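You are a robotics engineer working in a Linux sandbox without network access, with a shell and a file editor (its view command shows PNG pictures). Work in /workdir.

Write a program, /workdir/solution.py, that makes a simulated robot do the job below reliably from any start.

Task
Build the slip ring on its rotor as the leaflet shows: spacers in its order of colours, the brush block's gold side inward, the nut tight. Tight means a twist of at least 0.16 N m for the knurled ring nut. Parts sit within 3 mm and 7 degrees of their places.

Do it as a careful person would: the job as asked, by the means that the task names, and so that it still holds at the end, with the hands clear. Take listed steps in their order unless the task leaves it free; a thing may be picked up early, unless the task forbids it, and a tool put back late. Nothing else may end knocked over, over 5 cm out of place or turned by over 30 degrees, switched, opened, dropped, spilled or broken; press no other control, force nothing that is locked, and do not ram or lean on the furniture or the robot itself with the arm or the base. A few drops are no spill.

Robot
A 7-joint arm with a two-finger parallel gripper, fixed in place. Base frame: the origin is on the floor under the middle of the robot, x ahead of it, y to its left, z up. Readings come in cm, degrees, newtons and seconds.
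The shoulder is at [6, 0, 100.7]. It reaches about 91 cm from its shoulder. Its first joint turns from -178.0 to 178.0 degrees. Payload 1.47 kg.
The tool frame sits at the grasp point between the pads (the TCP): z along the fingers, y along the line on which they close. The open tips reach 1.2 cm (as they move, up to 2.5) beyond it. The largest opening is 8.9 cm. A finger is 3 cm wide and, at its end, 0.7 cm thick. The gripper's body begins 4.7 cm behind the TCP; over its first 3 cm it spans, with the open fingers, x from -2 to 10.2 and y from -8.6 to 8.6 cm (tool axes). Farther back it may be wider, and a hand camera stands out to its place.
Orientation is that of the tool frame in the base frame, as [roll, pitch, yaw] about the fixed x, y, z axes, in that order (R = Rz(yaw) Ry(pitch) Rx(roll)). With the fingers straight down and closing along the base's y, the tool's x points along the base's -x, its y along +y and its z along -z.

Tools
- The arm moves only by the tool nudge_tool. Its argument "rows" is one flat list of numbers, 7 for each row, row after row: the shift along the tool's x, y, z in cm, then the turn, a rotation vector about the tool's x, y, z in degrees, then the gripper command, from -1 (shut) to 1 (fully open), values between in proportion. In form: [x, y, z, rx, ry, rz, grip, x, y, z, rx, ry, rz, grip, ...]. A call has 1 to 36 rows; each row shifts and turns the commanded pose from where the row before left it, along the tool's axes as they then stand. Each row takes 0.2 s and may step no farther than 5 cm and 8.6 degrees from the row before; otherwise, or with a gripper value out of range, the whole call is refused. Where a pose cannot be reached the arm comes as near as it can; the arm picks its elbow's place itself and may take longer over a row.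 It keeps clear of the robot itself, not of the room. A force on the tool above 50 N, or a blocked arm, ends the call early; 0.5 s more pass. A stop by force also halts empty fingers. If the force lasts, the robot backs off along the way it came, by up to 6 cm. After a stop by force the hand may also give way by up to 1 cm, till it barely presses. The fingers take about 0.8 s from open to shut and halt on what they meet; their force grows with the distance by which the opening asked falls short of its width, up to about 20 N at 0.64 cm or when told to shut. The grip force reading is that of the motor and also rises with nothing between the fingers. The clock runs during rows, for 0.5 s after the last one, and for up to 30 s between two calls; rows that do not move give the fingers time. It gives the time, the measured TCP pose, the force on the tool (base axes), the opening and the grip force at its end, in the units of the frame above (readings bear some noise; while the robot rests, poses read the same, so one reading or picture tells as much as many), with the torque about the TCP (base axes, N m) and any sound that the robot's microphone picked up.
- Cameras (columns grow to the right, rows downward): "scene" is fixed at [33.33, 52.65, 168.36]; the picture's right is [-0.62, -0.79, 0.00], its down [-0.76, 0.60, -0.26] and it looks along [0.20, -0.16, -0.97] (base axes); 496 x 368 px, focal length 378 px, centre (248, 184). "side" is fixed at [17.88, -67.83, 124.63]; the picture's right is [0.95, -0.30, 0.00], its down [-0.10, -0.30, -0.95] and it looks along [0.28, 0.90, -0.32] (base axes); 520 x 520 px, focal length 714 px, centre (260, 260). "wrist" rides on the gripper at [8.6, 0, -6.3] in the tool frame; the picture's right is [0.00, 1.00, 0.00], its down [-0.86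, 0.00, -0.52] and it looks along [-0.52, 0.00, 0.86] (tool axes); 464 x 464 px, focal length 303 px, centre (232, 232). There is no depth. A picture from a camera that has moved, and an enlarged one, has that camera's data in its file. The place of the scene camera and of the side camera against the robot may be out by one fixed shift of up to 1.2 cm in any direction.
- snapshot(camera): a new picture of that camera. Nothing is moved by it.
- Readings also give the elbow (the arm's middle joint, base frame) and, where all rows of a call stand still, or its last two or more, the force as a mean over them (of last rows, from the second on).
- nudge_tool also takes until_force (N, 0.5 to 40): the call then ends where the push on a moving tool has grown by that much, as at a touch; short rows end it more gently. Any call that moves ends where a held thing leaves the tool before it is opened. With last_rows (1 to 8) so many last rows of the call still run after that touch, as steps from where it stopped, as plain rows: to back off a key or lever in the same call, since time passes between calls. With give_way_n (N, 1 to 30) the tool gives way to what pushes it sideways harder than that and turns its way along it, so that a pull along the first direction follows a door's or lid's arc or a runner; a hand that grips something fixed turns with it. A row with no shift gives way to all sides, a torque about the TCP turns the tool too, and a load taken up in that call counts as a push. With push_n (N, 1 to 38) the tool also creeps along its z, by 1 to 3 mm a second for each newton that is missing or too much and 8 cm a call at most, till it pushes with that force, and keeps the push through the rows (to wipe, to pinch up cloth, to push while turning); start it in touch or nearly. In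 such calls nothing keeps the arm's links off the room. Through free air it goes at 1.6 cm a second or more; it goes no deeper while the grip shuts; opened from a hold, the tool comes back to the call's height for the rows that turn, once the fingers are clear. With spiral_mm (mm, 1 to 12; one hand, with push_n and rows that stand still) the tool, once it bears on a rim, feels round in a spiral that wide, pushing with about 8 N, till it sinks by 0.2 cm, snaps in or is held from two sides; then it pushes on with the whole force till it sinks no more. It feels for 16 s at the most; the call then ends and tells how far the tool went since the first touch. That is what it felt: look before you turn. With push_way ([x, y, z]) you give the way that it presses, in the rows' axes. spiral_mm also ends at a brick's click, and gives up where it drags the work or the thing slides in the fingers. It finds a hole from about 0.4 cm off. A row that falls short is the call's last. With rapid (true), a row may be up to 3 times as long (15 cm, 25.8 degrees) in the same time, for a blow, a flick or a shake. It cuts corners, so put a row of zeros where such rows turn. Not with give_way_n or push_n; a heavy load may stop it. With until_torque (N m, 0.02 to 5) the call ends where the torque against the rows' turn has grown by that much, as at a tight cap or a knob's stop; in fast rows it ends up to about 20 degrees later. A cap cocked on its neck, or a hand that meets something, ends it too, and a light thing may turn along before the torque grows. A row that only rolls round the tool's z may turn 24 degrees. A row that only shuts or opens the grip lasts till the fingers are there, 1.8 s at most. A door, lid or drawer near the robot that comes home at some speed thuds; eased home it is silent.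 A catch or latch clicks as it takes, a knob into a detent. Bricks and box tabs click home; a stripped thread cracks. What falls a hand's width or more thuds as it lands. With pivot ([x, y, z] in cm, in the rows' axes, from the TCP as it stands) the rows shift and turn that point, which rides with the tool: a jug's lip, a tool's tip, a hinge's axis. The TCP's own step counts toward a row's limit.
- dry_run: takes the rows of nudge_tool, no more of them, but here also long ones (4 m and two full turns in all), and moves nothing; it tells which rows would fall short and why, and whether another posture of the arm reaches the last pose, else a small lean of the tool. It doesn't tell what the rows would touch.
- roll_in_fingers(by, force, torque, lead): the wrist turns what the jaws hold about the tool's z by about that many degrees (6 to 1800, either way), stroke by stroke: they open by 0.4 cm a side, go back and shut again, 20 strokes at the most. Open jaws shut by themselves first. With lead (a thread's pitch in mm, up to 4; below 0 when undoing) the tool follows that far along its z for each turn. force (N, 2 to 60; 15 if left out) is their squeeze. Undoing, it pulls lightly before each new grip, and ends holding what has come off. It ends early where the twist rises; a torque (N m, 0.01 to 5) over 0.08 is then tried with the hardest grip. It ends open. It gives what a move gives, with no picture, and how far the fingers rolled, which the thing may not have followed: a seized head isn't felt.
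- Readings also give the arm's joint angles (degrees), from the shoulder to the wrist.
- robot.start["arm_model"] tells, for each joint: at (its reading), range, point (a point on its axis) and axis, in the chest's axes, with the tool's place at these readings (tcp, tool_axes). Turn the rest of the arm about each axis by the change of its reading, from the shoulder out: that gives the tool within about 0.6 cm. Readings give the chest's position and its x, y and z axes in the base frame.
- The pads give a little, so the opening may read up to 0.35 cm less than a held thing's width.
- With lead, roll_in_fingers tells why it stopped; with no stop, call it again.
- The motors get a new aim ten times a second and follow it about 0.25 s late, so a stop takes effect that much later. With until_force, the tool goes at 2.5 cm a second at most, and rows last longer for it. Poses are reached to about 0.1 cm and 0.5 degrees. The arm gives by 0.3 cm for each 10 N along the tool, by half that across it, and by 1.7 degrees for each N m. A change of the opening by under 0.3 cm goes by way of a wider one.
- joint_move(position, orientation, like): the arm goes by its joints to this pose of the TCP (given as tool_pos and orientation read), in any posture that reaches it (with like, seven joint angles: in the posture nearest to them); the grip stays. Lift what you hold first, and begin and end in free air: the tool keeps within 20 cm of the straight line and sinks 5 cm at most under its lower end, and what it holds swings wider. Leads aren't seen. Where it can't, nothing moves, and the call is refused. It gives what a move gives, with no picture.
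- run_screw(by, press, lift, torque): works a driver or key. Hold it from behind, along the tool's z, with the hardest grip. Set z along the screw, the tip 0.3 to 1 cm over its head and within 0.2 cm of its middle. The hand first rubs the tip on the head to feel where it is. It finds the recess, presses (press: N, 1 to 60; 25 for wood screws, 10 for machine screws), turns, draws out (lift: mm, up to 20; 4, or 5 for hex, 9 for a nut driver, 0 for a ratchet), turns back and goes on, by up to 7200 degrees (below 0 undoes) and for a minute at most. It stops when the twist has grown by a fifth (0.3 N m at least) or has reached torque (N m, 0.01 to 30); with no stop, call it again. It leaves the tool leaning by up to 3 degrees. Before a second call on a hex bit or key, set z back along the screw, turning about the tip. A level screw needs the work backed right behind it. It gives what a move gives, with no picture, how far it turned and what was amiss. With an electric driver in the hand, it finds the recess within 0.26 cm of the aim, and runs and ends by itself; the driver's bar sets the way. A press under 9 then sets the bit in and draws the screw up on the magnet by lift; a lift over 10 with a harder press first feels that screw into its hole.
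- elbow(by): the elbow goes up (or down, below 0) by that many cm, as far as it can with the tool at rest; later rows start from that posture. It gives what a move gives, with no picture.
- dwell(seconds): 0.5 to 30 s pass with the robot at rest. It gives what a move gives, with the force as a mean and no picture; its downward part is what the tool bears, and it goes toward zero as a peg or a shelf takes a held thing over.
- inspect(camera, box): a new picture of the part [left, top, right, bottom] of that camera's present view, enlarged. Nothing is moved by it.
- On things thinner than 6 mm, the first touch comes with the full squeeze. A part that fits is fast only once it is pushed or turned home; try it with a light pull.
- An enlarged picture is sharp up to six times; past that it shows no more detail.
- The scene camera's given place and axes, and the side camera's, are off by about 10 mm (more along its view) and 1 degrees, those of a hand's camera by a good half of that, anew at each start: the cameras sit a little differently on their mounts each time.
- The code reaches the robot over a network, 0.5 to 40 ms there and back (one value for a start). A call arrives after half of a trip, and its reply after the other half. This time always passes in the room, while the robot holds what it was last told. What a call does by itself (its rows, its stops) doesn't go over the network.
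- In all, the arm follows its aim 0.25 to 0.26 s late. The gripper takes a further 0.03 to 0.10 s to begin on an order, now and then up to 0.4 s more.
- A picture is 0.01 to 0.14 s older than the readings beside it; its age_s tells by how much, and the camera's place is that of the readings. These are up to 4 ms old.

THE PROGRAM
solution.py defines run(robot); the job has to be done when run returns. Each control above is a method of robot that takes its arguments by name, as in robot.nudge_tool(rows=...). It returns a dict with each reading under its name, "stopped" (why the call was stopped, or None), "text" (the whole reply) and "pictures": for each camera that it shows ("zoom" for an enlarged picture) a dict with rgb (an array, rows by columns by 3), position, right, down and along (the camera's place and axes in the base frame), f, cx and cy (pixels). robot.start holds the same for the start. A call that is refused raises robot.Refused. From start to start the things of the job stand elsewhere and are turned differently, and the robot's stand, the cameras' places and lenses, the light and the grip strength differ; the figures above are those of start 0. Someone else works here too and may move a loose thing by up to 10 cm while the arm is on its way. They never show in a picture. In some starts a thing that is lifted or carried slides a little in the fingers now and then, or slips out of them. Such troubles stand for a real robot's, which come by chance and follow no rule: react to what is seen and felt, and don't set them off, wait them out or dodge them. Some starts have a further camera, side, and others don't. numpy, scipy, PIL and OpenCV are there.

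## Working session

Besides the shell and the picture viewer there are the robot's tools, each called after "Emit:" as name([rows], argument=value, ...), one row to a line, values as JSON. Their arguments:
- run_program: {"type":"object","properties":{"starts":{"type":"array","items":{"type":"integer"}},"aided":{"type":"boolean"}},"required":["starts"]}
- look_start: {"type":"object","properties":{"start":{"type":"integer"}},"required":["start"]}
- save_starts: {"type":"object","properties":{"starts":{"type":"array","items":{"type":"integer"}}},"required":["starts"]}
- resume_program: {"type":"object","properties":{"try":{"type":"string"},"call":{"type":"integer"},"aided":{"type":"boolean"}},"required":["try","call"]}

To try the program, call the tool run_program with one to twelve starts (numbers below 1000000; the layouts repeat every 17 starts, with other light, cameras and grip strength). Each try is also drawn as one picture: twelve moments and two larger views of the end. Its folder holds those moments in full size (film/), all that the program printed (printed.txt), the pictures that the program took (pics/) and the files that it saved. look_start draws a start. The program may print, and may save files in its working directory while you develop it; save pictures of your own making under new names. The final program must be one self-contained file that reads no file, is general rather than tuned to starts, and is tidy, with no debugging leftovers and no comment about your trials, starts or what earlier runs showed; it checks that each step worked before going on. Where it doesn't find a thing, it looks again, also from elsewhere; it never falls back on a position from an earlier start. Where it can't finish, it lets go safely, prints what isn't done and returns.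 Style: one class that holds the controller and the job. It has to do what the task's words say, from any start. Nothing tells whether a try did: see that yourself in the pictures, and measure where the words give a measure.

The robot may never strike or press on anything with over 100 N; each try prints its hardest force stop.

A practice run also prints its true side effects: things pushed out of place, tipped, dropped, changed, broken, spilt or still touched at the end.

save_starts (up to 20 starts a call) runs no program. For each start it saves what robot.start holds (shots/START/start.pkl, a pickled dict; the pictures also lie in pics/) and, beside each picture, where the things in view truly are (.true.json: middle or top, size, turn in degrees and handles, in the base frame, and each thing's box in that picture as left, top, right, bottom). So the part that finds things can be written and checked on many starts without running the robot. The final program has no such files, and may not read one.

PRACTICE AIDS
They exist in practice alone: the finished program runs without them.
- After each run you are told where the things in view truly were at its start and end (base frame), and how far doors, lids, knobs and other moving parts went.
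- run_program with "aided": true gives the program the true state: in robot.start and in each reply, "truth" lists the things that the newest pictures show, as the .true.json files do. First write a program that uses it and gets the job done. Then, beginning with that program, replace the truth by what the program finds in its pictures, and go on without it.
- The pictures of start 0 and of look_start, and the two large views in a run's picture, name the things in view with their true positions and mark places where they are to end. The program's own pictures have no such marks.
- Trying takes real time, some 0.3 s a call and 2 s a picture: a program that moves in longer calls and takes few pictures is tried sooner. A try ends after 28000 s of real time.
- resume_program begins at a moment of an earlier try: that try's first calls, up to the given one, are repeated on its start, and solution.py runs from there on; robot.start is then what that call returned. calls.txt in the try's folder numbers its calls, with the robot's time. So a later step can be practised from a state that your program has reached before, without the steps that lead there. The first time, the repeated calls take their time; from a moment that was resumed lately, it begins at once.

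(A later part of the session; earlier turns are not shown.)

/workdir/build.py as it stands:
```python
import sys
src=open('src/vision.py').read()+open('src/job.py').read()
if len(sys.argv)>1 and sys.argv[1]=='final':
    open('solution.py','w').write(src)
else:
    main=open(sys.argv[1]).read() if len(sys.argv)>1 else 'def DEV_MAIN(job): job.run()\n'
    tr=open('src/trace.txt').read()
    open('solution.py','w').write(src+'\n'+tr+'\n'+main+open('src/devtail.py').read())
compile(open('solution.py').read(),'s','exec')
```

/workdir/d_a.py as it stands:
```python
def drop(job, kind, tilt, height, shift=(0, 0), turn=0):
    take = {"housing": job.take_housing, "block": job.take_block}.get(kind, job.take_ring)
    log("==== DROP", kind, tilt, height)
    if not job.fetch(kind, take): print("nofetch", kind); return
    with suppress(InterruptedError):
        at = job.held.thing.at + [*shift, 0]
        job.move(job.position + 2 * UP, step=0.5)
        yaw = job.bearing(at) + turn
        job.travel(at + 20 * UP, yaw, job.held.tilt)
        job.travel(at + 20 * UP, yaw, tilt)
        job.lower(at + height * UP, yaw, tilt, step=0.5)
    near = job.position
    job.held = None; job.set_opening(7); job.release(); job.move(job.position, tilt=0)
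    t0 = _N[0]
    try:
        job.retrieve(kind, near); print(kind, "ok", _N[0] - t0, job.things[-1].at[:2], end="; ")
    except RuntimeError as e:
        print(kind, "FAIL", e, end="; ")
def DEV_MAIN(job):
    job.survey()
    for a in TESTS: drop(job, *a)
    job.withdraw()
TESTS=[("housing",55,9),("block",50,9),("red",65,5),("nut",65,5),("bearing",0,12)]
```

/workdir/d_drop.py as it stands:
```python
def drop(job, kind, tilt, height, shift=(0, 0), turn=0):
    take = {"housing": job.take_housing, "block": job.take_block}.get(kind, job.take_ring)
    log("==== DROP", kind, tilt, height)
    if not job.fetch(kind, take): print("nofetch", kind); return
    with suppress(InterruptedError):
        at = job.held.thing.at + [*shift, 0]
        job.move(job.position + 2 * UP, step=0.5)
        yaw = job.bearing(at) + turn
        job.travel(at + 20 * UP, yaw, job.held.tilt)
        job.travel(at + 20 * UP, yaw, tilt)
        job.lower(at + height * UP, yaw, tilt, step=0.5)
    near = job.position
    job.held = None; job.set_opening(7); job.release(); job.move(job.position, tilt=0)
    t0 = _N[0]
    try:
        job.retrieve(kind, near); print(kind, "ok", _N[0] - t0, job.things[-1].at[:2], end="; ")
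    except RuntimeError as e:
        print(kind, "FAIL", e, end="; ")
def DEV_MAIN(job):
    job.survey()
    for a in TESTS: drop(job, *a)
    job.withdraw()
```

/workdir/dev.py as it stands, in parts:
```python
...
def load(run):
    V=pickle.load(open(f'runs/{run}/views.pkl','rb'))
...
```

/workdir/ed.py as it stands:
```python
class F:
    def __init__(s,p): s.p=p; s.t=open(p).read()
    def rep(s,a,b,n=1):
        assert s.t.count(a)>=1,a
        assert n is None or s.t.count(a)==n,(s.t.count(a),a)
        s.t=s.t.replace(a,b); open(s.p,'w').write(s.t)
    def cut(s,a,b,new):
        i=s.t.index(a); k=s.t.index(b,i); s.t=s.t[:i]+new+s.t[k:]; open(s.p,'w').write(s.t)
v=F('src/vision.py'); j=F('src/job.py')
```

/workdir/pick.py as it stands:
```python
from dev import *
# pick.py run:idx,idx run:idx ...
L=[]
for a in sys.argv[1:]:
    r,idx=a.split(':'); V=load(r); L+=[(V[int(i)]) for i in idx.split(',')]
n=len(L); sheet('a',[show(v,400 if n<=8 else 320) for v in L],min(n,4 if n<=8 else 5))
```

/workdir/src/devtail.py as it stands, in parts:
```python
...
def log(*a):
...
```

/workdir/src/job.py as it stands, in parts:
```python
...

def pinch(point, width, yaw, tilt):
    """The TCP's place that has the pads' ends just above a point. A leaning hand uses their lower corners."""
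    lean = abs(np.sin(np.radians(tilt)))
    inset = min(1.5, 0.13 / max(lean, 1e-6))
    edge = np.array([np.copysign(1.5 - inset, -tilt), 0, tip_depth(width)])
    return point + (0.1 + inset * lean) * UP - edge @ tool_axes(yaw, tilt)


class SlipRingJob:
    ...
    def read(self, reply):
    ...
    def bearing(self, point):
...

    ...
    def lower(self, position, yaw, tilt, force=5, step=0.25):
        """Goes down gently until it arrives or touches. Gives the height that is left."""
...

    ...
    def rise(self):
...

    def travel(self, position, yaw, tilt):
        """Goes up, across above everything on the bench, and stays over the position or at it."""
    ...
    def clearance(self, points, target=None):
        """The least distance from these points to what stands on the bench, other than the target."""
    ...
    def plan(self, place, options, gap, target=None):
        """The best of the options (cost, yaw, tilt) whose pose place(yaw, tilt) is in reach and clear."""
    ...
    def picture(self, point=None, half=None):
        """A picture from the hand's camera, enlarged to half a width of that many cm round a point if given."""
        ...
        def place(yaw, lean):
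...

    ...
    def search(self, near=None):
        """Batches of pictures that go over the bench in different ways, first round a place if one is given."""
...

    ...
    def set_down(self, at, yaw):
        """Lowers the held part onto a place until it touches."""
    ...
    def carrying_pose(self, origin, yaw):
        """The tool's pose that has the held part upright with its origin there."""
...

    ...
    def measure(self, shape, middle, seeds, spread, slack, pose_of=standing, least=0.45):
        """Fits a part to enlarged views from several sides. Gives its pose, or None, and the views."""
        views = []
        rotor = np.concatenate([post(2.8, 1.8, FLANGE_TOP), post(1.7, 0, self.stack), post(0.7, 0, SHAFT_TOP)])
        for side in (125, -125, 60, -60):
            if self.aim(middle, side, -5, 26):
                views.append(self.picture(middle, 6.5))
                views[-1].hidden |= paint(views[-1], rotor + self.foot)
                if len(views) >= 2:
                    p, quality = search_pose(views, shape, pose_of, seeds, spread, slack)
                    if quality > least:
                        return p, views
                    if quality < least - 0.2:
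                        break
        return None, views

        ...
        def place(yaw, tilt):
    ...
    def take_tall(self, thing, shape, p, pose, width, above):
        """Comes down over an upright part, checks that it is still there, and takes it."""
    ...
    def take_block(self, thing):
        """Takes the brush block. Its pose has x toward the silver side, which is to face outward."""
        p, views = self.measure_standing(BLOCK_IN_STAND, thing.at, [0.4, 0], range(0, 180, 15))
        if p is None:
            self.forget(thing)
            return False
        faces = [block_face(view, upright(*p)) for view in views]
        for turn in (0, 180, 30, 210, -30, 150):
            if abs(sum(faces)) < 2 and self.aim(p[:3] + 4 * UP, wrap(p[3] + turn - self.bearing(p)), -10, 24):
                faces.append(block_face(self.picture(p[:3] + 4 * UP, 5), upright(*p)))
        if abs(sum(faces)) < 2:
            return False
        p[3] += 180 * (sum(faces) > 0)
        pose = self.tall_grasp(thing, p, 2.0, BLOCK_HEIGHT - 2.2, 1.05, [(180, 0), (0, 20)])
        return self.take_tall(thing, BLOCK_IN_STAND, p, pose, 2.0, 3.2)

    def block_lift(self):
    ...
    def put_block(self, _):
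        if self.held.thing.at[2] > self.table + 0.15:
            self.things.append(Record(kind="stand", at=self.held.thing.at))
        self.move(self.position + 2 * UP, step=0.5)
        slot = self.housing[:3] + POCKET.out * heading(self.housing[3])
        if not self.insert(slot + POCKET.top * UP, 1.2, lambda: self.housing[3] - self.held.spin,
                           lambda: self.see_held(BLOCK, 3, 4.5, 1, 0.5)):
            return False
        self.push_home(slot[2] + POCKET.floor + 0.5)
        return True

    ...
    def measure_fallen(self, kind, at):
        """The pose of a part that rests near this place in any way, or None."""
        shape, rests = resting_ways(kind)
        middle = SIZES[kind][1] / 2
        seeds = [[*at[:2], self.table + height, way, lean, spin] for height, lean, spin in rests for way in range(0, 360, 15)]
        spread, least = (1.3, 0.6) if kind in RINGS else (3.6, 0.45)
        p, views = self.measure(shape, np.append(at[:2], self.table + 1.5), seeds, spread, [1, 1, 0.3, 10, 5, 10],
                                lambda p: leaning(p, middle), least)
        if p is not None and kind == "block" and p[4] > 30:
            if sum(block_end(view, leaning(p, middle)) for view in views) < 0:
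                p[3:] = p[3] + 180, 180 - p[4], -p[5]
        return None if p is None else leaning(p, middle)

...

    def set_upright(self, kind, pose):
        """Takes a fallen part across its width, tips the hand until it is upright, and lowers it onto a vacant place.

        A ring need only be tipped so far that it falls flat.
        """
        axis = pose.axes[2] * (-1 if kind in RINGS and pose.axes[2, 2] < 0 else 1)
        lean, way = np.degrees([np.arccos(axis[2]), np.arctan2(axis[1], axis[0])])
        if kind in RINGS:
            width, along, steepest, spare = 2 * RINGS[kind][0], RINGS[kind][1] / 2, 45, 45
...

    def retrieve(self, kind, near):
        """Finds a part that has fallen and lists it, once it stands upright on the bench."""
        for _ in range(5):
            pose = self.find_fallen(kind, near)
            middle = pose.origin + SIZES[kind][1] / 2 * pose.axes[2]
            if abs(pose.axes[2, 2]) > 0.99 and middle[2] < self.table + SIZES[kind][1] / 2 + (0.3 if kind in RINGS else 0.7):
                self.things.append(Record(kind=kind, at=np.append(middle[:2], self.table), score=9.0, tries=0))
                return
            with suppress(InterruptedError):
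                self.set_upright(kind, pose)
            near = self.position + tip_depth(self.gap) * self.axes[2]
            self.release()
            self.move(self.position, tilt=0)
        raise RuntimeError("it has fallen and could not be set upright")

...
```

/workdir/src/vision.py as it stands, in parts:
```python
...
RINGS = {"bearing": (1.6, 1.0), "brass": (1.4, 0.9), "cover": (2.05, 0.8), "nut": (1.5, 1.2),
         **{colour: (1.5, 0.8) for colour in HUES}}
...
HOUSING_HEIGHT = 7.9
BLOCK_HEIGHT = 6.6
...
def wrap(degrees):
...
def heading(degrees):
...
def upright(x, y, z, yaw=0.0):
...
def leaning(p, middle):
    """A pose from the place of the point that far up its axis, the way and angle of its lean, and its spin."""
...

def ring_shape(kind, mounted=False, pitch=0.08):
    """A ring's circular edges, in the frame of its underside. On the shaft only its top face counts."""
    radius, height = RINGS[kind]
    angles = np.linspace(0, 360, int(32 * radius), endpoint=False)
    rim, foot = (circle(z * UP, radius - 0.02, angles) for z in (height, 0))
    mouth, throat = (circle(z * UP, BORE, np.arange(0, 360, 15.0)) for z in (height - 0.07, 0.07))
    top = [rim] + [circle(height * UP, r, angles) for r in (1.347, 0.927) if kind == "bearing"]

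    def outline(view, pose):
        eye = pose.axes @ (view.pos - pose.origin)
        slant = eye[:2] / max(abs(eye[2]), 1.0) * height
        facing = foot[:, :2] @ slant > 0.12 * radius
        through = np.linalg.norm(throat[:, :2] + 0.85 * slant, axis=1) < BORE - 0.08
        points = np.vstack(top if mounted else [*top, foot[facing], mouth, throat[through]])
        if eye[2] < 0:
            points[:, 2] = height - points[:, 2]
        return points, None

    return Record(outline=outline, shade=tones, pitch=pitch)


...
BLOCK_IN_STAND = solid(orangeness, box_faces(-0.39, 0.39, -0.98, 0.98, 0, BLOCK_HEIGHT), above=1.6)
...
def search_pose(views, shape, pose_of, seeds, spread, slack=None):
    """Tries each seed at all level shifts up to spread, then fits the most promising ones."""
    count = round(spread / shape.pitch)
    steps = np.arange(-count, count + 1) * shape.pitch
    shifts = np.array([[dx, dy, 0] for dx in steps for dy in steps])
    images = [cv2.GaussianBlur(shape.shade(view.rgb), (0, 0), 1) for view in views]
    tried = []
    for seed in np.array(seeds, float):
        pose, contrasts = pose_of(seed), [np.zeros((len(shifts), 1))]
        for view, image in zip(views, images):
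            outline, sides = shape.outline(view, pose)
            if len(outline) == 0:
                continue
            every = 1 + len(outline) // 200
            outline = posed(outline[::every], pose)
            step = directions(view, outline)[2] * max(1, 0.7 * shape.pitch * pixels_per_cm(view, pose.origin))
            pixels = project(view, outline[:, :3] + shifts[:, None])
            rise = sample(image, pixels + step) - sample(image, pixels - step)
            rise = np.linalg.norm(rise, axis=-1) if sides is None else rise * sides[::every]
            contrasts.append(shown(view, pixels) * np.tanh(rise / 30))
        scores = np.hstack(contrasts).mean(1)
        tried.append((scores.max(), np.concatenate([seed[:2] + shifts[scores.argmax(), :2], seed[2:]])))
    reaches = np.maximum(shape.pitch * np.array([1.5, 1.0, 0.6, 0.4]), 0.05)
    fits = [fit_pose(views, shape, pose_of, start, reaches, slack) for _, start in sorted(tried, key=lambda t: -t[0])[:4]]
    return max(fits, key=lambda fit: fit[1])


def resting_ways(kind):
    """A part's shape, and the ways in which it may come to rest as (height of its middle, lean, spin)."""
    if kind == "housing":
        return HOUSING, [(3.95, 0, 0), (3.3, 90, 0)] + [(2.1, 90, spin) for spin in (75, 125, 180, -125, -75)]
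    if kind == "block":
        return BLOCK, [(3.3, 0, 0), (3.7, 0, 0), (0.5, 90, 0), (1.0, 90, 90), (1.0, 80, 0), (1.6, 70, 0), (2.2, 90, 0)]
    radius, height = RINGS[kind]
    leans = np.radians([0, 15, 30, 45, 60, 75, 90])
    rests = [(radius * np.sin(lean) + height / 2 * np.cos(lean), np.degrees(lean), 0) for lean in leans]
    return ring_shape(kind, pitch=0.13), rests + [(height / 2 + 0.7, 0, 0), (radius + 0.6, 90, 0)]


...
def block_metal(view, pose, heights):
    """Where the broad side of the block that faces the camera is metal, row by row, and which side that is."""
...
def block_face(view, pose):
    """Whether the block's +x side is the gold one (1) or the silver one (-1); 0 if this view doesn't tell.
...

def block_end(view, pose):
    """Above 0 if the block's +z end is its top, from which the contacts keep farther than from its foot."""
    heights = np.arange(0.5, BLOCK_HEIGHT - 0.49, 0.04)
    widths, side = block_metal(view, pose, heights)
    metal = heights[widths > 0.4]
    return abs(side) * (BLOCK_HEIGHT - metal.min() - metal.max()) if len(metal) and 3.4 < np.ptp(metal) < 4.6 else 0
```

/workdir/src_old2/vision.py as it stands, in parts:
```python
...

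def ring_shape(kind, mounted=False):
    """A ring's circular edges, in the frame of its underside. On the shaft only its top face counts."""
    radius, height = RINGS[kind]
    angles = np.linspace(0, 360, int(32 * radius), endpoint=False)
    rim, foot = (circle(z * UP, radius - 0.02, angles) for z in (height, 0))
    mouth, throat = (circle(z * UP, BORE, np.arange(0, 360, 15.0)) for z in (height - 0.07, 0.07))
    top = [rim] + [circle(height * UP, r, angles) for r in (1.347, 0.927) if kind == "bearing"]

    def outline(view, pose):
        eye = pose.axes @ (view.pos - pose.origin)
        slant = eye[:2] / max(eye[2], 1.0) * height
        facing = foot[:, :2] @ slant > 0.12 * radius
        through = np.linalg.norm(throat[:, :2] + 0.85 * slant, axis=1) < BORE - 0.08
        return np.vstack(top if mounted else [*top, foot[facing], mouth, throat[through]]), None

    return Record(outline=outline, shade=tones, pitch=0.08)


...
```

Emit:
run_program(starts=[111,103,107])

```text
start 111: the program ran to its end; ended at 897 s after 282 calls; force stops 0; side effects: none; picture: runs/014_start111/film.png
truly, at the start (base frame, cm): ball bearing middle [28.7, 44.9, 74.5], turned 36.0 degrees; red spacer middle [13.1, 44.5, 74.4], turned -79.0 degrees; brass contact ring middle [35.5, 24.7, 74.4], turned 105.0 degrees; purple spacer middle [42.2, 28.6, 74.4], turned 151.0 degrees; brass contact ring middle [45.0, 38.1, 74.4], turned -96.0 degrees; green spacer middle [21.3, 41.8, 74.4], turned -37.0 degrees; brass contact ring middle [16.4, 57.2, 74.4], turned 110.0 degrees; blue spacer middle [34.8, 46.5, 74.4], turned -158.0 degrees; ball bearing middle [8.2, 38.7, 74.5], turned 57.0 degrees; clear housing middle [39.7, 19.7, 77.9], turned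 47.0 degrees; orange brush block middle [49.1, 27.1, 77.7], turned -40.0 degrees; end cover middle [31.9, 14.7, 74.4], turned 59.0 degrees; knurled ring nut middle [36.0, 39.0, 74.6], turned 44.0 degrees; slip ring rotor middle [30.8, 35.0, 80.4], turned -45.0 degrees; leaflet middle [50.1, 54.4, 87.3], turned -45.0 degrees; brush stand middle [49.1, 27.1, 74.9], turned -40.0 degrees
truly, at the end (base frame, cm): ball bearing middle [27.8, 45.4, 74.5], turned 40.0 degrees; red spacer middle [13.8, 48.7, 74.4], turned -76.0 degrees; brass contact ring middle [35.5, 24.6, 74.4], turned 105.0 degrees; purple spacer middle [51.3, 37.4, 74.4], turned 158.0 degrees; brass contact ring middle [45.0, 38.1, 74.4], turned -96.0 degrees; green spacer middle [21.3, 41.8, 74.4], turned -37.0 degrees; brass contact ring middle [16.4, 57.2, 74.4], turned 110.0 degrees; blue spacer middle [34.8, 46.5, 74.4], turned -158.0 degrees; ball bearing middle [8.2, 38.7, 74.5], turned 57.0 degrees; clear housing middle [40.9, 30.4, 75.9], turned -112.0 degrees; orange brush block middle [48.3, 20.2, 77.3], turned 85.0 degrees; end cover middle [31.9, 14.7, 74.4], turned 59.0 degrees; knurled ring nut middle [42.0, 46.4, 74.6], turned -133.0 degrees; slip ring rotor middle [30.8, 35.0, 80.4], turned -45.0 degrees; leaflet middle [50.1, 54.4, 87.3], turned -45.0 degrees; brush stand middle [49.2, 27.2, 74.9], turned -41.0 degrees
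housing FAIL it has fallen and could not be set upright; block ok 35 [48.41 20.18]; red ok 14 [13.89 48.7 ]; nut ok 11 [42.04 46.3 ]; bearing ok 10 [27.8  45.32];

start 103: the program ran to its end; ended at 536 s after 201 calls; force stops 0; side effects: none; picture: runs/014_start103/film.png
truly, at the start (base frame, cm): ball bearing middle [28.5, 31.4, 74.5], turned 9.0 degrees; red spacer middle [50.6, 30.5, 74.4], turned -163.0 degrees; brass contact ring middle [35.0, 44.3, 74.4], turned 167.0 degrees; purple spacer middle [15.5, 45.1, 74.4], turned -66.0 degrees; brass contact ring middle [48.9, 42.3, 74.4], turned -71.0 degrees; green spacer middle [24.1, 58.3, 74.4], turned 166.0 degrees; brass contact ring middle [20.9, 53.0, 74.4], turned -34.0 degrees; blue spacer middle [29.3, 47.3, 74.4], turned -65.0 degrees; ball bearing middle [14.0, 52.0, 74.5], turned 37.0 degrees; clear housing middle [57.0, 15.3, 77.9], turned 138.0 degrees; orange brush block middle [59.2, 25.5, 77.7], turned -42.0 degrees; end cover middle [39.6, 49.4, 74.4], turned 81.0 degrees; knurled ring nut middle [43.0, 25.4, 74.6], turned -76.0 degrees; scrap tray middle [1.8, 59.0, 75.4], turned -45.0 degrees; black clamp knob middle [-9.5, 68.9, 83.2], turned -45.0 degrees; blue contact lid middle [-9.5, 68.9, 81.7], turned -45.0 degrees
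truly, at the end (base frame, cm): ball bearing middle [32.3, 31.9, 74.5], turned 7.0 degrees; red spacer middle [53.4, 33.1, 74.4], turned -172.0 degrees; brass contact ring middle [35.0, 44.3, 74.4], turned 167.0 degrees; purple spacer middle [15.5, 45.1, 74.4], turned -66.0 degrees; brass contact ring middle [48.9, 42.3, 74.4], turned -71.0 degrees; green spacer middle [24.1, 58.3, 74.4], turned 166.0 degrees; brass contact ring middle [20.9, 53.0, 74.4], turned -34.0 degrees; blue spacer middle [29.3, 47.3, 74.4], turned -65.0 degrees; ball bearing middle [14.0, 52.0, 74.5], turned 37.0 degrees; clear housing middle [63.2, 17.5, 77.9], turned 110.0 degrees; orange brush block middle [50.1, 18.9, 77.3], turned 113.0 degrees; end cover middle [39.6, 49.4, 74.4], turned 81.0 degrees; knurled ring nut middle [41.3, 23.8, 74.6], turned 4.0 degrees; slip ring rotor middle [37.8, 35.0, 80.4], turned -45.0 degrees; brush stand middle [59.2, 25.5, 74.9], turned -41.0 degrees; leaflet middle [57.2, 54.4, 87.3], turned -45.0 degrees
housing ok 10 [62.64 17.35]; block ok 34 [50.16 18.86]; red ok 10 [53.45 33.14]; nut ok 11 [41.31 23.85]; bearing ok 10 [32.36 31.9 ];

start 107: the program ran to its end; ended at 2094 s after 581 calls; force stops 0; side effects: none; picture: runs/014_start107/film.png
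truly, at the start (base frame, cm): ball bearing middle [18.9, 55.8, 74.5], turned -164.0 degrees; red spacer middle [32.7, 39.0, 74.4], turned -90.0 degrees; brass contact ring middle [40.2, 74.7, 74.4], turned 14.0 degrees; purple spacer middle [53.3, 49.2, 74.4], turned 19.0 degrees; brass contact ring middle [32.7, 60.4, 74.4], turned 89.0 degrees; green spacer middle [58.9, 45.6, 74.4], turned -123.0 degrees; brass contact ring middle [32.2, 48.0, 74.4], turned 154.0 degrees; blue spacer middle [35.6, 67.8, 74.4], turned 51.0 degrees; ball bearing middle [41.6, 52.4, 74.5], turned -27.0 degrees; clear housing middle [50.8, 26.9, 77.9], turned -140.0 degrees; orange brush block middle [62.9, 31.8, 77.7], turned -15.0 degrees; end cover middle [56.1, 15.8, 74.4], turned 131.0 degrees; knurled ring nut middle [56.5, 35.6, 74.6], turned -61.0 degrees; slip ring rotor middle [44.9, 42.1, 80.4], turned -45.0 degrees
truly, at the end (base frame, cm): ball bearing middle [18.9, 55.8, 74.5], turned -164.0 degrees; red spacer middle [35.0, 41.7, 74.4], turned -89.0 degrees; brass contact ring middle [40.2, 74.7, 74.4], turned 14.0 degrees; purple spacer middle [53.3, 49.2, 74.4], turned 19.0 degrees; brass contact ring middle [32.7, 60.4, 74.4], turned 89.0 degrees; green spacer middle [58.9, 45.6, 74.4], turned -123.0 degrees; brass contact ring middle [32.2, 48.0, 74.4], turned 154.0 degrees; blue spacer middle [35.6, 67.8, 74.4], turned 51.0 degrees; ball bearing middle [41.5, 52.1, 74.5], turned -39.0 degrees; clear housing middle [50.5, 26.0, 76.7], turned -58.0 degrees; orange brush block middle [71.2, 37.3, 74.4], turned 42.0 degrees; end cover middle [56.1, 15.8, 74.4], turned 131.0 degrees; knurled ring nut middle [62.3, 31.9, 76.4], turned -65.0 degrees; slip ring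 rotor middle [44.9, 42.1, 80.4], turned -45.0 degrees; leaflet middle [64.3, 61.4, 87.3], turned -45.0 degrees; brush stand middle [62.9, 31.8, 74.9], turned -16.0 degrees
housing FAIL it has fallen and could not be set upright; block FAIL it has fallen and could not be set upright; red ok 10 [35.02 41.59]; nut FAIL it has fallen and could not be set upright; bearing ok 10 [41.54 52.04];
```

```bash
cd /workdir && cat > lf.py <<'E'
import sys,re
for run in sys.argv[1:]:
    print('==',run); view=''; on=False; last=''
    for i,l in enumerate(open(f'runs/{run}/log.txt').read().split('\n')):
        m=re.search(r'view(\d+)$',l); view=m[1] if m else view
        if l.startswith('===='): print(l); on=False
        if l.startswith('take_'): on=True
        if on and re.match(r'search_pose|block_end|set_upright|set_down|grasp|Trace|\w*Error',l):
            s=re.sub(r' +',' ',l)[:110]
            if l.startswith('search_pose') and float(l.rstrip(')').split()[-1])<0.4: print(f'[v{view} {l.rstrip(")").split()[-1]}]',end=''); continue
            print(f' L{i} v{view}',s.replace('search_pose() -> ','').replace('set_upright','SU'))
        elif on and re.search('blocked|above|limit|left the',l): print(f' L{i}',re.sub(r" F\[[^]]*\]",'',l)[:200])
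E
python3 lf.py 014_start111 014_start107 | cut -c1-200 | head -90
```

```text
== 014_start111
==== DROP housing 55 9
 L89   #52 nudge n7  t166.9 [39.14, 19.97, 95.55] [179.6, 0.1, 136.8] gap0.01 j[24, -16, 7, 135, 2, 60, -108] heard: thud stopped in row 7: the held thing left the tool; the commanded pose is now the 
[v29 0.12][v31 0.14][v33 0.17][v35 0.14] L129 v37 ([ 40.74 29.86 76.07 157.41 89.88 -75.65], 0.65)
 L132 v37 SU(housing, <>) -> None
 L146 v42 ([ 40.71 29.9 76.06 156.54 91.33 -75.45], 0.52)
 L149 v42 SU(housing, <>) -> None
 L163 v47 ([ 40.71 29.91 76.05 156.26 91.3 -75.58], 0.51)
 L166 v47 SU(housing, <>) -> None
 L180 v52 ([ 40.67 29.9 76.09 156.06 91.43 -75.79], 0.50)
 L183 v52 SU(housing, <>) -> None
 L198 v57 ([ 40.76 29.83 76.14 157.76 89.23 -75.51], 0.62)
 L201 v57 SU(housing, <>) -> None
==== DROP block 50 9
 L253 v67 ([ 47.86 22.33 74.34 285.79 88.52 4.58], 0.91)
 L255 v67 block_end() -> 0.16
 L256 v67 block_end() -> 0.16
 L265 v67 grasp(([48.44 20.31 76.96], -74.21, -20), 2.00) -> True
 L275 v67 set_down([48.49 20.12 74. ], -4.67) -> True
 L276 v67 SU(block, <>) -> None
 L291 v72 ([48.41 20.18 77.27 -5.4 -0.47 -0.57], 0.81)
==== DROP red 65 5
 L337 v79 ([13.89 48.7 74.39 7.32 -1.1 0.02], 0.92)
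==== DROP nut 65 5
 L361 v84 ([41.35 45.12], 0.88)
 L368 v84 grasp(([41.08 44.95 76.79], 211.83, 10), 3.00) -> True
 L392 v89 ([42.04 46.3 74.62 0.69 -3.5 0. ], 0.87)
==== DROP bearing 0 12
 L414   #267 nudge n7  t855.9 [28.79, 45.06, 89.01] [180.0, -0.7, 63.2] gap0.01 j[37, 12, 28, 117, -7, 52, 5] stopped in row 7: the held thing left the tool; the commanded pose is now the measured one
 L430 v96 ([ 27.8 45.32 74.47 229.08 -0.52 0.03], 0.95)
== 014_start107
==== DROP housing 55 9
 L90 v23 ([ 50.43 25.9 77.22 212.14 89.93 0.26], 0.69)
 L93 v23 SU(housing, <>) -> None
[v28 0.36][v29 0.39][v30 0.37] L118 v32 ([ 50.45 25.91 77.19 212.27 89.86 0.44], 0.68)
 L121 v32 SU(housing, <>) -> None
 L134 v37 ([ 50.43 25.91 77.21 212.22 89.91 0.32], 0.70)
 L137 v37 SU(housing, <>) -> None
 L150 v42 ([52.39 27.14 77.19 32.28 89.9 0.12], 0.42)
[v43 0.39][v44 0.38] L162 v46 ([ 50.42 25.89 77.21 212.18 89.96 0.32], 0.70)
 L165 v46 SU(housing, <>) -> None
[v51 0.36][v52 0.35][v53 0.35] L191 v55 ([ 50.42 25.91 77.22 212.17 89.95 0.32], 0.68)
 L194 v55 SU(housing, <>) -> None
==== DROP block 50 9
 L246 v65 ([ 62.53 36.57 74.18 131.24 89.05 5.32], 0.85)
 L248 v65 block_end() -> 0.28
 L249 v65 block_end() -> 0.16
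 L259 v65 grasp(([61.14 38.15 76.84], 131.24, -20), 2.00) -> False
 L260 v65 SU(block, <>) -> None
 L275 v70 ([ 71.33 37.14 74.24 132.4 88.69 5.34], 0.88)
 L277 v70 block_end() -> 0.32
 L278 v70 block_end() -> 0.08
 L280 v70 SU(block, <>) -> None
 L294 v75 ([ 71.34 37.15 74.17 312.08 90.69 -5.28], 0.91)
 L296 v75 block_end() -> -0.28
 L297 v75 block_end() -> -0.16
 L299 v75 SU(block, <>) -> None
 L313 v80 ([ 71.3 37.15 74.27 132.28 89.06 5.97], 0.83)
 L315 v80 block_end() -> 0.16
 L316 v80 block_end() -> 0.16
 L318 v80 SU(block, <>) -> None
 L332 v85 ([ 71.32 37.17 74.19 132.1 89.28 5.25], 0.89)
 L334 v85 block_end() -> 0.28
 L335 v85 block_end() -> 0.08
 L337 v85 SU(block, <>) -> None
==== DROP red 65 5
 L378 v92 ([35.02 41.59 74.26 26.7 1.05 0.01], 0.98)
==== DROP nut 65 5
 L420 v99 ([57.4 36.37 75.35 34.53 88.76 0.02], 0.94)
 L430 v99 grasp(([57.4 36.37 77.02], 34.53, 0), 3.00) -> True
 L436 v99 set_down([62.91 31.77 73.88], 29.16) -> True
 L437 v99 SU(nut, <>) -> None
 L454 v104 ([70.74 36.45 75.44 41.87 70.95 -0. ], 0.52)
 L457 v105 ([70.95 36.19 75.49 41.96 71.21 0. ], 0.44)
 L460 v106 ([ 72.39 36.5 75.39 221.88 90.41 -0. ], 0.51)
 L466 v108 ([ 76.9 23.29 75.42 138.84 77.03 -0. ], 0.42)
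 L469 v109 ([ 76.9 23.58 75.47 135.4 91.08 -0. ], 0.49)
 L472 v110 ([ 76.92 23.54 75.41 136.22 89.07 0. ], 0.44)
 L478 v112 ([ 52.76 26.67 75.52 300.81 61.73 0. ], 0.60)
 L481 v113 ([53.39 27.29 75.47 31.14 63.44 0. ], 0.54)
 L484 v114 ([ 53.52 25.55 75.46 117.65 59.47 -0. ], 0.54)
 L493 v116 ([ 79.35 20.76 75.24 317.6 46.6 -0. ], 0.44)
 L497 v117 ([ 80.22 20.05 75.48 136.44 88.68 -0. ], 0.42)
 L500 v118 ([ 80.32 20.13 75.46 135.35 88.3 -0. ], 0.46)
 L506 v120 ([ 71.34 18.44 75.58 312.05 56. 0. ], 0.43)
[v121 0.38] L516 v123 ([ 50.69 28.24 75.51 314.56 59.02 0. ], 0.52)
 L519 v124 ([ 50.68 28.23 75.5 314.34 59.35 -0. ], 0.56)
 L522 v125 ([ 51.42 28.74 75.55 315.12 59.41 0. ], 0.50)
 L532 v127 ([78.73 30.42 75.5 43.72 63.7 -0. ], 0.55)
 L536 v128 ([78.78 31.83 75.86 45.04 95.58 0. ], 0.46)
```

```bash
cd /workdir && python3 - <<'E'
from ed import *
v.rep('def ring_shape(kind, mounted=False, pitch=0.08):','def ring_shape(kind, mounted=False):')
v.rep('shade=tones, pitch=pitch)','shade=tones, pitch=0.08)')
v.rep('return ring_shape(kind, pitch=0.13), rests + [(height / 2 + 0.7, 0, 0), (radius + 0.6, 90, 0)]',
      'return ring_shape(kind), rests + [(height / 2 + 0.7, 0, 0), (height / 2 + 1.8, 0, 0), (radius + 0.6, 90, 0)]')
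v.rep('''    count = round(spread / shape.pitch)
    steps = np.arange(-count, count + 1) * shape.pitch
''','''    pitch = max(shape.pitch, spread / 13)
    steps = np.arange(-round(spread / pitch), round(spread / pitch) + 1) * pitch
''')
v.rep('max(1, 0.7 * shape.pitch * pixels_per_cm','max(1, 0.7 * pitch * pixels_per_cm')
v.rep('''    reaches = np.maximum(shape.pitch * np.array([1.5, 1.0, 0.6, 0.4]), 0.05)
''','''    reaches = np.maximum([1.5 * pitch, pitch, 0.6 * pitch, 0.4 * shape.pitch], 0.05)
''')
j.rep('def pinch(point, width, yaw, tilt):','def pinch(point, width, yaw, tilt, dip=0.13):')
j.rep('''A leaning hand uses their lower corners."""''','''

    A leaning hand meets it nearer to their lower corners, so that these are at most dip lower.
    """''')
j.rep('just above a point. \n','just above a point.\n')
j.rep('min(1.5, 0.13 / max(lean, 1e-6))','min(1.5, dip / max(lean, 1e-6))')
j.rep('(1.3, 0.6) if kind in RINGS else (3.6, 0.45)','(1.3, 0.72) if kind in RINGS else (4.6, 0.47)')
j.rep('views.append(self.picture(middle, 6.5))','views.append(self.picture(middle, 5.3 + spread))')
j.cut('    def set_upright(self','    def retrieve(self','''    def fallen_grasp(self, kind, grip, width, way, lean):
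        """Plans a grasp on a part that leans that way. Also gives the hand's tilt that sets it upright, or None.

        A ring need only be tipped so far that it falls flat.
        """
        steepest, spare = (45, 45) if kind in RINGS else (70, 2)

        def upright_tilt(yaw, tilt):
            needed = tilt + lean * np.cos(np.radians(yaw - way))
            return np.clip(needed, -35, steepest) if -35 - spare <= needed <= steepest + spare else None

        point = np.append(grip[:2], max(self.table, grip[2] - (1.6 if lean > 45 else 0.45)))
        dip = max(0.13, 0.4 * (grip[2] - point[2]))
        turns = range(0, 360, 15) if lean < 12 else (0, 7, -7, 180, 187, 173)
        options = [(abs(tilt) + lean * abs(heading(turn)[1]) + 150 * (upright_tilt(way + turn, tilt) is None), way + turn, tilt)
                   for turn in turns for tilt in range(-35, 41, 5)]
        pose = self.plan(lambda yaw, tilt: pinch(point, width, yaw, tilt, dip), options, width + 1.4)
        return pose, pose and upright_tilt(*pose[1:])

    def set_upright(self, kind, pose):
        """Takes a fallen part across its width, tips it upright and lowers it onto a vacant place.

        Where it lies too awkwardly for that, it is only laid down again in a better way.
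        """
        axis = pose.axes[2] * (-1 if kind in RINGS and pose.axes[2, 2] < 0 else 1)
        lean, way = np.degrees([np.arccos(axis[2]), np.arctan2(axis[1], axis[0])])
        if kind in RINGS:
            width, along = 2 * RINGS[kind][0], RINGS[kind][1] / 2
        elif kind == "housing":
            width, along = 4.2, HOUSING_HEIGHT - 0.5
        else:
            width, along = 2.0 if abs(pose.axes[1, 2]) < 0.7 else 0.8, BLOCK_HEIGHT - 1.0
        grip = pose.origin + along * pose.axes[2]
        below = np.append(grip[:2], self.table)
        grasp, tipped = self.fallen_grasp(kind, grip, width, way, lean)
        self.rise()
        self.opening = width + 1.4
        if grasp is None or not self.travel(*grasp) or not self.grasp(grasp, width, below if tipped is None else pose.origin):
            return
        self.held.tilt = grasp[2] if tipped is None else tipped
        places = [np.append(at[:2], self.table) for at in self.vacant] + [below]
        for at in sorted(places, key=lambda at: -min(self.clearance(at[None]), 8)):
            yaws = self.bearing(at) + np.array([0, 15, -15, 30, -30])
            if tipped is None:
                yaws = [new + grasp[1] - way for new in self.bearing(at) + np.arange(-120, 121, 20)
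                        if self.clearance(at - np.outer([0, along / 2, along], heading(new))) > width
                        and self.fallen_grasp(kind, at + grip - below, width, new, lean)[1] is not None]
            options = [(abs(wrap(yaw - self.bearing(at))), yaw, self.held.tilt) for yaw in yaws]
            down = self.plan(lambda yaw, _: self.carrying_pose(at, yaw)[0], options, width + 1.4)
            if down is not None and self.travel(down[0], down[1], grasp[2]) and self.set_down(at, down[1]):
                return
        self.set_down(below, grasp[1])

''')
j.rep('''        if self.held.thing.at[2] > self.table + 0.15:
            self.things.append(Record(kind="stand", at=self.held.thing.at))
''','')
j.rep('''        return self.take_tall(thing, BLOCK_IN_STAND, p, pose, 2.0, 3.2)
''','''        if not self.take_tall(thing, BLOCK_IN_STAND, p, pose, 2.0, 3.2):
            return False
        if p[2] > self.table + 0.1:
            self.things.append(Record(kind="stand", at=p[:3]))
        return True
''')
E
cat > t_end.py <<'E'
from dev import *
import re,glob
for run in sorted(glob.glob('runs/01[34]*')):
    L=open(run+'/log.txt').read().split('\n'); V=None
    for i,l in enumerate(L):
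        if l.startswith('block_face') and L[i-1].startswith('measure'):
            V=V or load(run[5:]); p=np.array(re.search(r'-> \(\[([^\]]*)\]',L[i-1])[1].split(),float)
            n=int(re.findall(r'view(\d+)','\n'.join(L[:i]))[-1])
            print(run[5:],p[2],[(round(block_end(V[k],upright(*p)),2),int(block_face(V[k],upright(*p)))) for k in (n-1,n)])
E
python3 t_end.py; python3 pick.py 014_start111:66,67,71,72 014_start107:64,65,22,23
```

```text
013_start103 74.41 [(0, 0), (0, 1)]
013_start107 74.22 [(0, 0), (0, 1)]
013_start109 74.47 [(np.float64(1.28), 1), (0, 1)]
013_start110 74.25 [(0, 0), (0, 1)]
014_start103 74.36 [(0, 0), (0, 1)]
014_start107 74.18 [(0, 0), (0, 1)]
014_start111 74.39 [(0, 0), (0, 1)]
```

View /workdir/v/a.png

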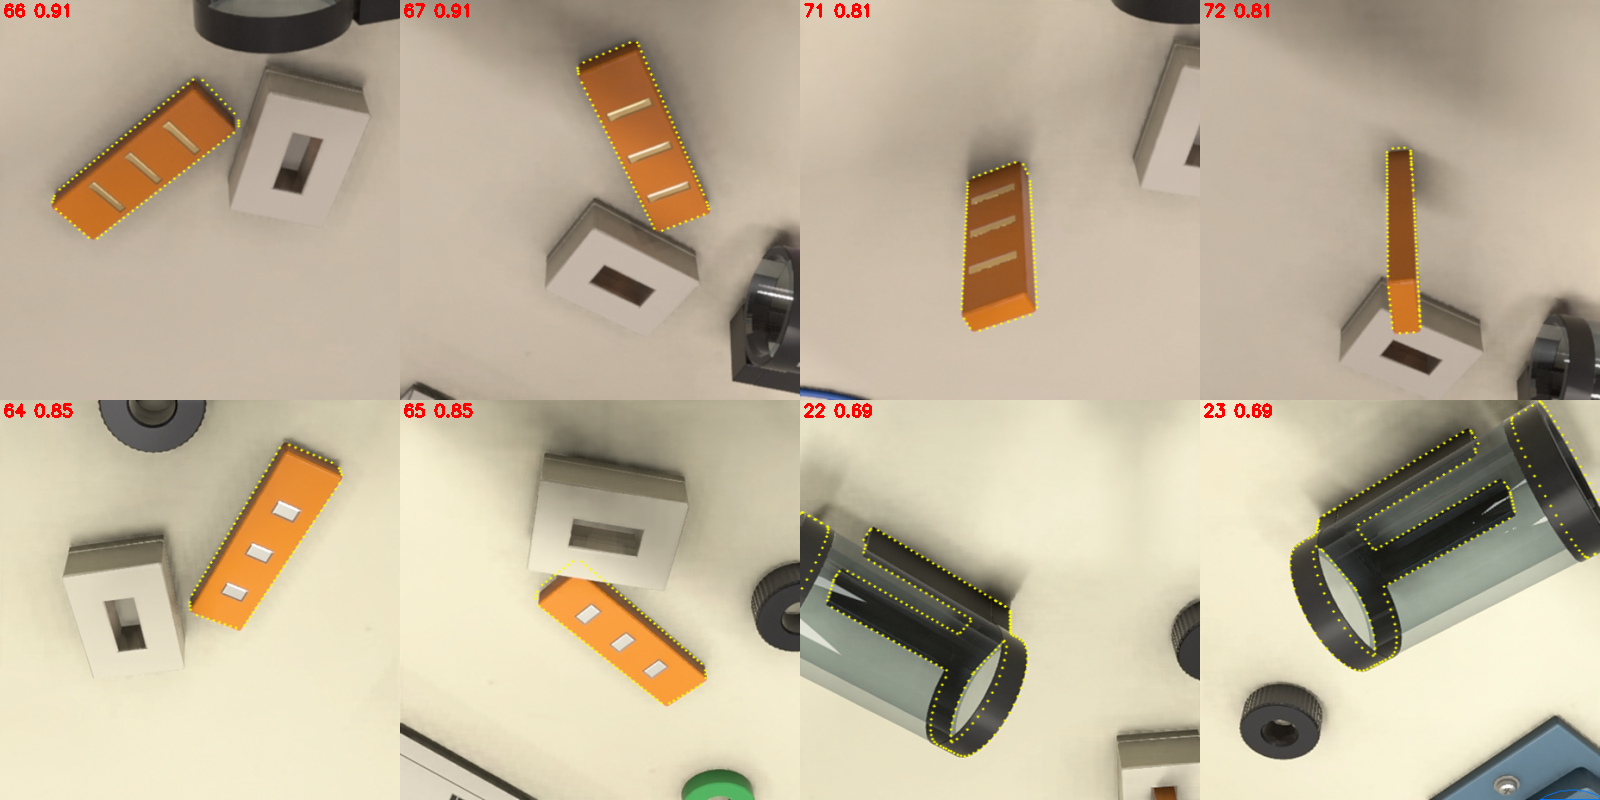

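```bash
cd /workdir && cat > t_end.py <<'E'
from dev import *
import re,glob
H=np.arange(0.3,6.3,0.04)
def runs(w): 
    m=np.diff(np.r_[0,w>0.4,0].astype(int)); return [(round(float(H[a]+H[b-1])/2,2),round(float(H[b-1]-H[a]),2)) for a,b in zip(np.nonzero(m==1)[0],np.nonzero(m==-1)[0])]
for run in sorted(glob.glob('runs/01[3]*')):
    L=open(run+'/log.txt').read().split('\n'); V=None
    for i,l in enumerate(L):
        if l.startswith('block_face') and L[i-1].startswith('measure'):
            V=V or load(run[5:]); p=np.array(re.search(r'-> \(\[([^\]]*)\]',L[i-1])[1].split(),float)
            n=int(re.findall(r'view(\d+)','\n'.join(L[:i]))[-1])
            print(run[5:],p[2],runs(block_metal(V[n],upright(*p),H)[0]))
for run,idx,p in [('014_start111',(66,67),[47.86,22.33,74.34,285.79,88.52,4.58]),('014_start107',(64,65),[62.53,36.57,74.18,131.24,89.05,5.32]),('014_start111',(71,),[48.41,20.18,77.27,-5.4,-0.47,-0.57])]:
    V=load(run)
    for k in idx: print(run,k,runs(block_metal(V[k],leaning(np.array(p),3.3),H)[0]))
E
python3 t_end.py
```

```text
013_start103 74.41 [(1.08, 1.56), (3.26, 0.56), (4.96, 0.6)]
013_start107 74.22 [(1.08, 1.56), (3.22, 0.64), (4.92, 0.6)]
013_start109 74.47 [(1.14, 1.68), (3.3, 0.56), (5.0, 0.6)]
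013_start110 74.25 [(1.08, 1.56), (3.22, 0.56), (4.92, 0.6)]
014_start111 66 [(1.54, 0.24), (3.22, 0.24), (4.9, 0.24)]
014_start111 67 [(1.48, 0.28), (3.22, 0.32), (4.94, 0.32)]
014_start107 64 [(1.44, 0.52), (3.18, 0.48), (4.9, 0.48)]
014_start107 65 [(1.54, 0.48), (3.24, 0.44), (4.94, 0.48)]
014_start111 71 [(1.48, 0.36), (3.18, 0.32), (4.9, 0.32)]
```

```bash
cd /workdir && python3 - <<'E'
from ed import *
i=v.t.index('def block_end')
v.t=v.t[:i]+'''def block_end(view, pose):
    """Above 0 if the block's +z end is its top: the three contacts lie a millimetre toward its foot."""
    offsets = np.arange(-0.56, 0.57, 0.04)
    contacts = [block_metal(view, pose, BLOCK_HEIGHT / 2 + height + offsets) for height in (-1.7, 0, 1.7)]
    return -np.median([abs(side) * widths @ offsets / max(widths.sum(), 1) for widths, side in contacts])
'''
open(v.p,'w').write(v.t)
E
cat > t_end.py <<'E'
from dev import *
for run,idx,p in [('014_start111',(66,67),[47.86,22.33,74.34,285.79,88.52,4.58]),('014_start107',(64,65),[62.53,36.57,74.18,131.24,89.05,5.32]),('014_start107',(74,75),[71.34,37.15,74.17,312.08,90.69,-5.28]),('014_start111',(71,),[48.41,20.18,77.27,-5.4,-0.47,-0.57])]:
    V=load(run); print([round(block_end(V[k],leaning(np.array(p),3.3)),3) for k in idx])
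E
python3 t_end.py; (cat d_drop.py; echo 'TESTS=[("nut",65,5),("brass",70,4.5,(0,0),60),("housing",65,9),("block",50,9),("housing",65,9,(0,0),90)]') > d_a.py; python3 build.py d_a.py
```

```text
[np.float64(0.062), np.float64(0.079)]
[np.float64(0.125), np.float64(0.057)]
[np.float64(-0.129), np.float64(-0.066)]
[np.float64(0.117)]
```

Emit:
run_program(starts=[111,113,107])

```text
start 111: the program ran to its end; ended at 1145 s after 394 calls; force stops 0; side effects: none; picture: runs/015_start111/film.png
truly, at the start (base frame, cm): ball bearing middle [28.7, 44.9, 74.5], turned 36.0 degrees; red spacer middle [13.1, 44.5, 74.4], turned -79.0 degrees; brass contact ring middle [35.5, 24.7, 74.4], turned 105.0 degrees; purple spacer middle [42.2, 28.6, 74.4], turned 151.0 degrees; brass contact ring middle [45.0, 38.1, 74.4], turned -96.0 degrees; green spacer middle [21.3, 41.8, 74.4], turned -37.0 degrees; brass contact ring middle [16.4, 57.2, 74.4], turned 110.0 degrees; blue spacer middle [34.8, 46.5, 74.4], turned -158.0 degrees; ball bearing middle [8.2, 38.7, 74.5], turned 57.0 degrees; clear housing middle [39.7, 19.7, 77.9], turned 47.0 degrees; orange brush block middle [49.1, 27.1, 77.7], turned -40.0 degrees; end cover middle [31.9, 14.7, 74.4], turned 59.0 degrees; knurled ring nut middle [36.0, 39.0, 74.6], turned 44.0 degrees; slip ring rotor middle [30.8, 35.0, 80.4], turned -45.0 degrees; leaflet middle [50.1, 54.4, 87.3], turned -45.0 degrees; brush stand middle [49.1, 27.1, 74.9], turned -40.0 degrees
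truly, at the end (base frame, cm): ball bearing middle [28.7, 44.9, 74.5], turned 36.0 degrees; red spacer middle [13.1, 44.5, 74.4], turned -79.0 degrees; brass contact ring middle [35.5, 24.7, 74.4], turned 105.0 degrees; purple spacer middle [42.2, 28.6, 74.4], turned 151.0 degrees; brass contact ring middle [46.0, 38.2, 74.4], turned -129.0 degrees; green spacer middle [21.3, 41.8, 74.4], turned -37.0 degrees; brass contact ring middle [16.4, 57.2, 74.4], turned 110.0 degrees; blue spacer middle [34.8, 46.5, 74.4], turned -158.0 degrees; ball bearing middle [8.2, 38.7, 74.5], turned 57.0 degrees; clear housing middle [46.4, 38.8, 77.9], turned 154.0 degrees; orange brush block middle [53.7, 34.4, 74.4], turned 58.0 degrees; end cover middle [31.9, 14.7, 74.4], turned 59.0 degrees; knurled ring nut middle [37.2, 40.3, 74.6], turned -140.0 degrees; scrap tray middle [-5.3, 59.0, 75.4], turned -45.0 degrees; blue contact lid middle [-16.6, 68.9, 81.7], turned -45.0 degrees; green cell middle [-14.6, 68.9, 78.2], turned 5.0 degrees
nut ok 10 [37.22 40.19]; brass ok 10 [45.91 38.07]; housing FAIL it has fallen and could not be set upright; block FAIL it has fallen and could not be set upright; nofetch housing

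start 113: the program ran to its end; ended at 948 s after 348 calls; force stops 0; side effects: none; picture: runs/015_start113/film.png
truly, at the start (base frame, cm): ball bearing middle [69.4, 28.0, 74.5], turned 24.0 degrees; red spacer middle [39.8, 60.9, 74.4], turned -125.0 degrees; brass contact ring middle [66.1, 16.5, 74.4], turned 68.0 degrees; purple spacer middle [35.8, 38.1, 74.4], turned -115.0 degrees; brass contact ring middle [39.0, 46.6, 74.4], turned 46.0 degrees; green spacer middle [59.3, 40.9, 74.4], turned 134.0 degrees; brass contact ring middle [47.6, 45.1, 74.4], turned -82.0 degrees; blue spacer middle [33.6, 43.4, 74.4], turned 45.0 degrees; ball bearing middle [60.1, 32.7, 74.5], turned 91.0 degrees; clear housing middle [66.0, 37.9, 77.9], turned -5.0 degrees; orange brush block middle [60.5, 23.9, 77.7], turned -73.0 degrees; end cover middle [64.5, 4.3, 74.4], turned -45.0 degrees; knurled ring nut middle [52.4, 22.7, 74.6], turned 47.0 degrees; scrap tray middle [15.9, 59.0, 75.4], turned -45.0 degrees; black clamp knob middle [4.6, 68.9, 83.2], turned -45.0 degrees; blue contact lid middle [4.6, 68.9, 81.7], turned -45.0 degrees
truly, at the end (base frame, cm): ball bearing middle [69.4, 28.0, 74.5], turned 24.0 degrees; red spacer middle [39.8, 60.9, 74.4], turned -125.0 degrees; brass contact ring middle [66.1, 16.5, 74.4], turned 68.0 degrees; purple spacer middle [35.8, 38.1, 74.4], turned -115.0 degrees; brass contact ring middle [39.0, 46.6, 74.4], turned 46.0 degrees; green spacer middle [59.3, 40.9, 74.4], turned 134.0 degrees; brass contact ring middle [47.7, 44.0, 74.4], turned 60.0 degrees; blue spacer middle [33.6, 43.4, 74.4], turned 45.0 degrees; ball bearing middle [60.1, 32.7, 74.5], turned 91.0 degrees; clear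 housing middle [67.9, 38.8, 76.7], turned -62.0 degrees; orange brush block middle [58.0, 28.6, 74.4], turned -98.0 degrees; end cover middle [64.5, 4.3, 74.4], turned -45.0 degrees; knurled ring nut middle [51.7, 22.4, 74.6], turned -130.0 degrees; scrap tray middle [15.9, 59.0, 75.4], turned -45.0 degrees; black clamp knob middle [4.6, 68.9, 83.2], turned -45.0 degrees; blue contact lid middle [4.6, 68.9, 81.7], turned -45.0 degrees
nut ok 34 [51.69 22.41]; brass ok 11 [47.74 44.04]; housing FAIL it has fallen and could not be set upright; block FAIL it has fallen and could not be set upright; nofetch housing

start 107: the program ran to its end; ended at 868 s after 319 calls; force stops 0; side effects: none; picture: runs/015_start107/film.png
truly, at the start (base frame, cm): ball bearing middle [18.9, 55.8, 74.5], turned -164.0 degrees; red spacer middle [32.7, 39.0, 74.4], turned -90.0 degrees; brass contact ring middle [40.2, 74.7, 74.4], turned 14.0 degrees; purple spacer middle [53.3, 49.2, 74.4], turned 19.0 degrees; brass contact ring middle [32.7, 60.4, 74.4], turned 89.0 degrees; green spacer middle [58.9, 45.6, 74.4], turned -123.0 degrees; brass contact ring middle [32.2, 48.0, 74.4], turned 154.0 degrees; blue spacer middle [35.6, 67.8, 74.4], turned 51.0 degrees; ball bearing middle [41.6, 52.4, 74.5], turned -27.0 degrees; clear housing middle [50.8, 26.9, 77.9], turned -140.0 degrees; orange brush block middle [62.9, 31.8, 77.7], turned -15.0 degrees; end cover middle [56.1, 15.8, 74.4], turned 131.0 degrees; knurled ring nut middle [56.5, 35.6, 74.6], turned -61.0 degrees; slip ring rotor middle [44.9, 42.1, 80.4], turned -45.0 degrees
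truly, at the end (base frame, cm): ball bearing middle [18.9, 55.8, 74.5], turned -164.0 degrees; red spacer middle [32.7, 39.0, 74.4], turned -90.0 degrees; brass contact ring middle [40.2, 74.7, 74.4], turned 14.0 degrees; purple spacer middle [53.3, 49.2, 74.4], turned 19.0 degrees; brass contact ring middle [32.7, 60.4, 74.4], turned 89.0 degrees; green spacer middle [58.9, 45.6, 74.4], turned -123.0 degrees; brass contact ring middle [31.1, 48.5, 74.4], turned 166.0 degrees; blue spacer middle [35.6, 67.8, 74.4], turned 51.0 degrees; ball bearing middle [41.6, 52.4, 74.5], turned -27.0 degrees; clear housing middle [50.6, 21.9, 77.9], turned 41.0 degrees; orange brush block middle [50.1, 34.3, 77.3], turned 113.0 degrees; end cover middle [56.1, 15.8, 74.4], turned 131.0 degrees; knurled ring nut middle [53.0, 29.4, 74.6], turned 150.0 degrees; brush stand middle [62.9, 31.8, 74.9], turned -16.0 degrees; blue lead middle [70.0, 13.5, 74.2]; slip ring rotor middle [44.9, 42.1, 80.4], turned -45.0 degrees
nut ok 31 [53.02 29.3 ]; brass ok 35 [31.11 48.43]; housing ok 35 [50.42 22.27]; block ok 38 [50.15 34.28]; housing ok 35 [50.19 22.28];
```

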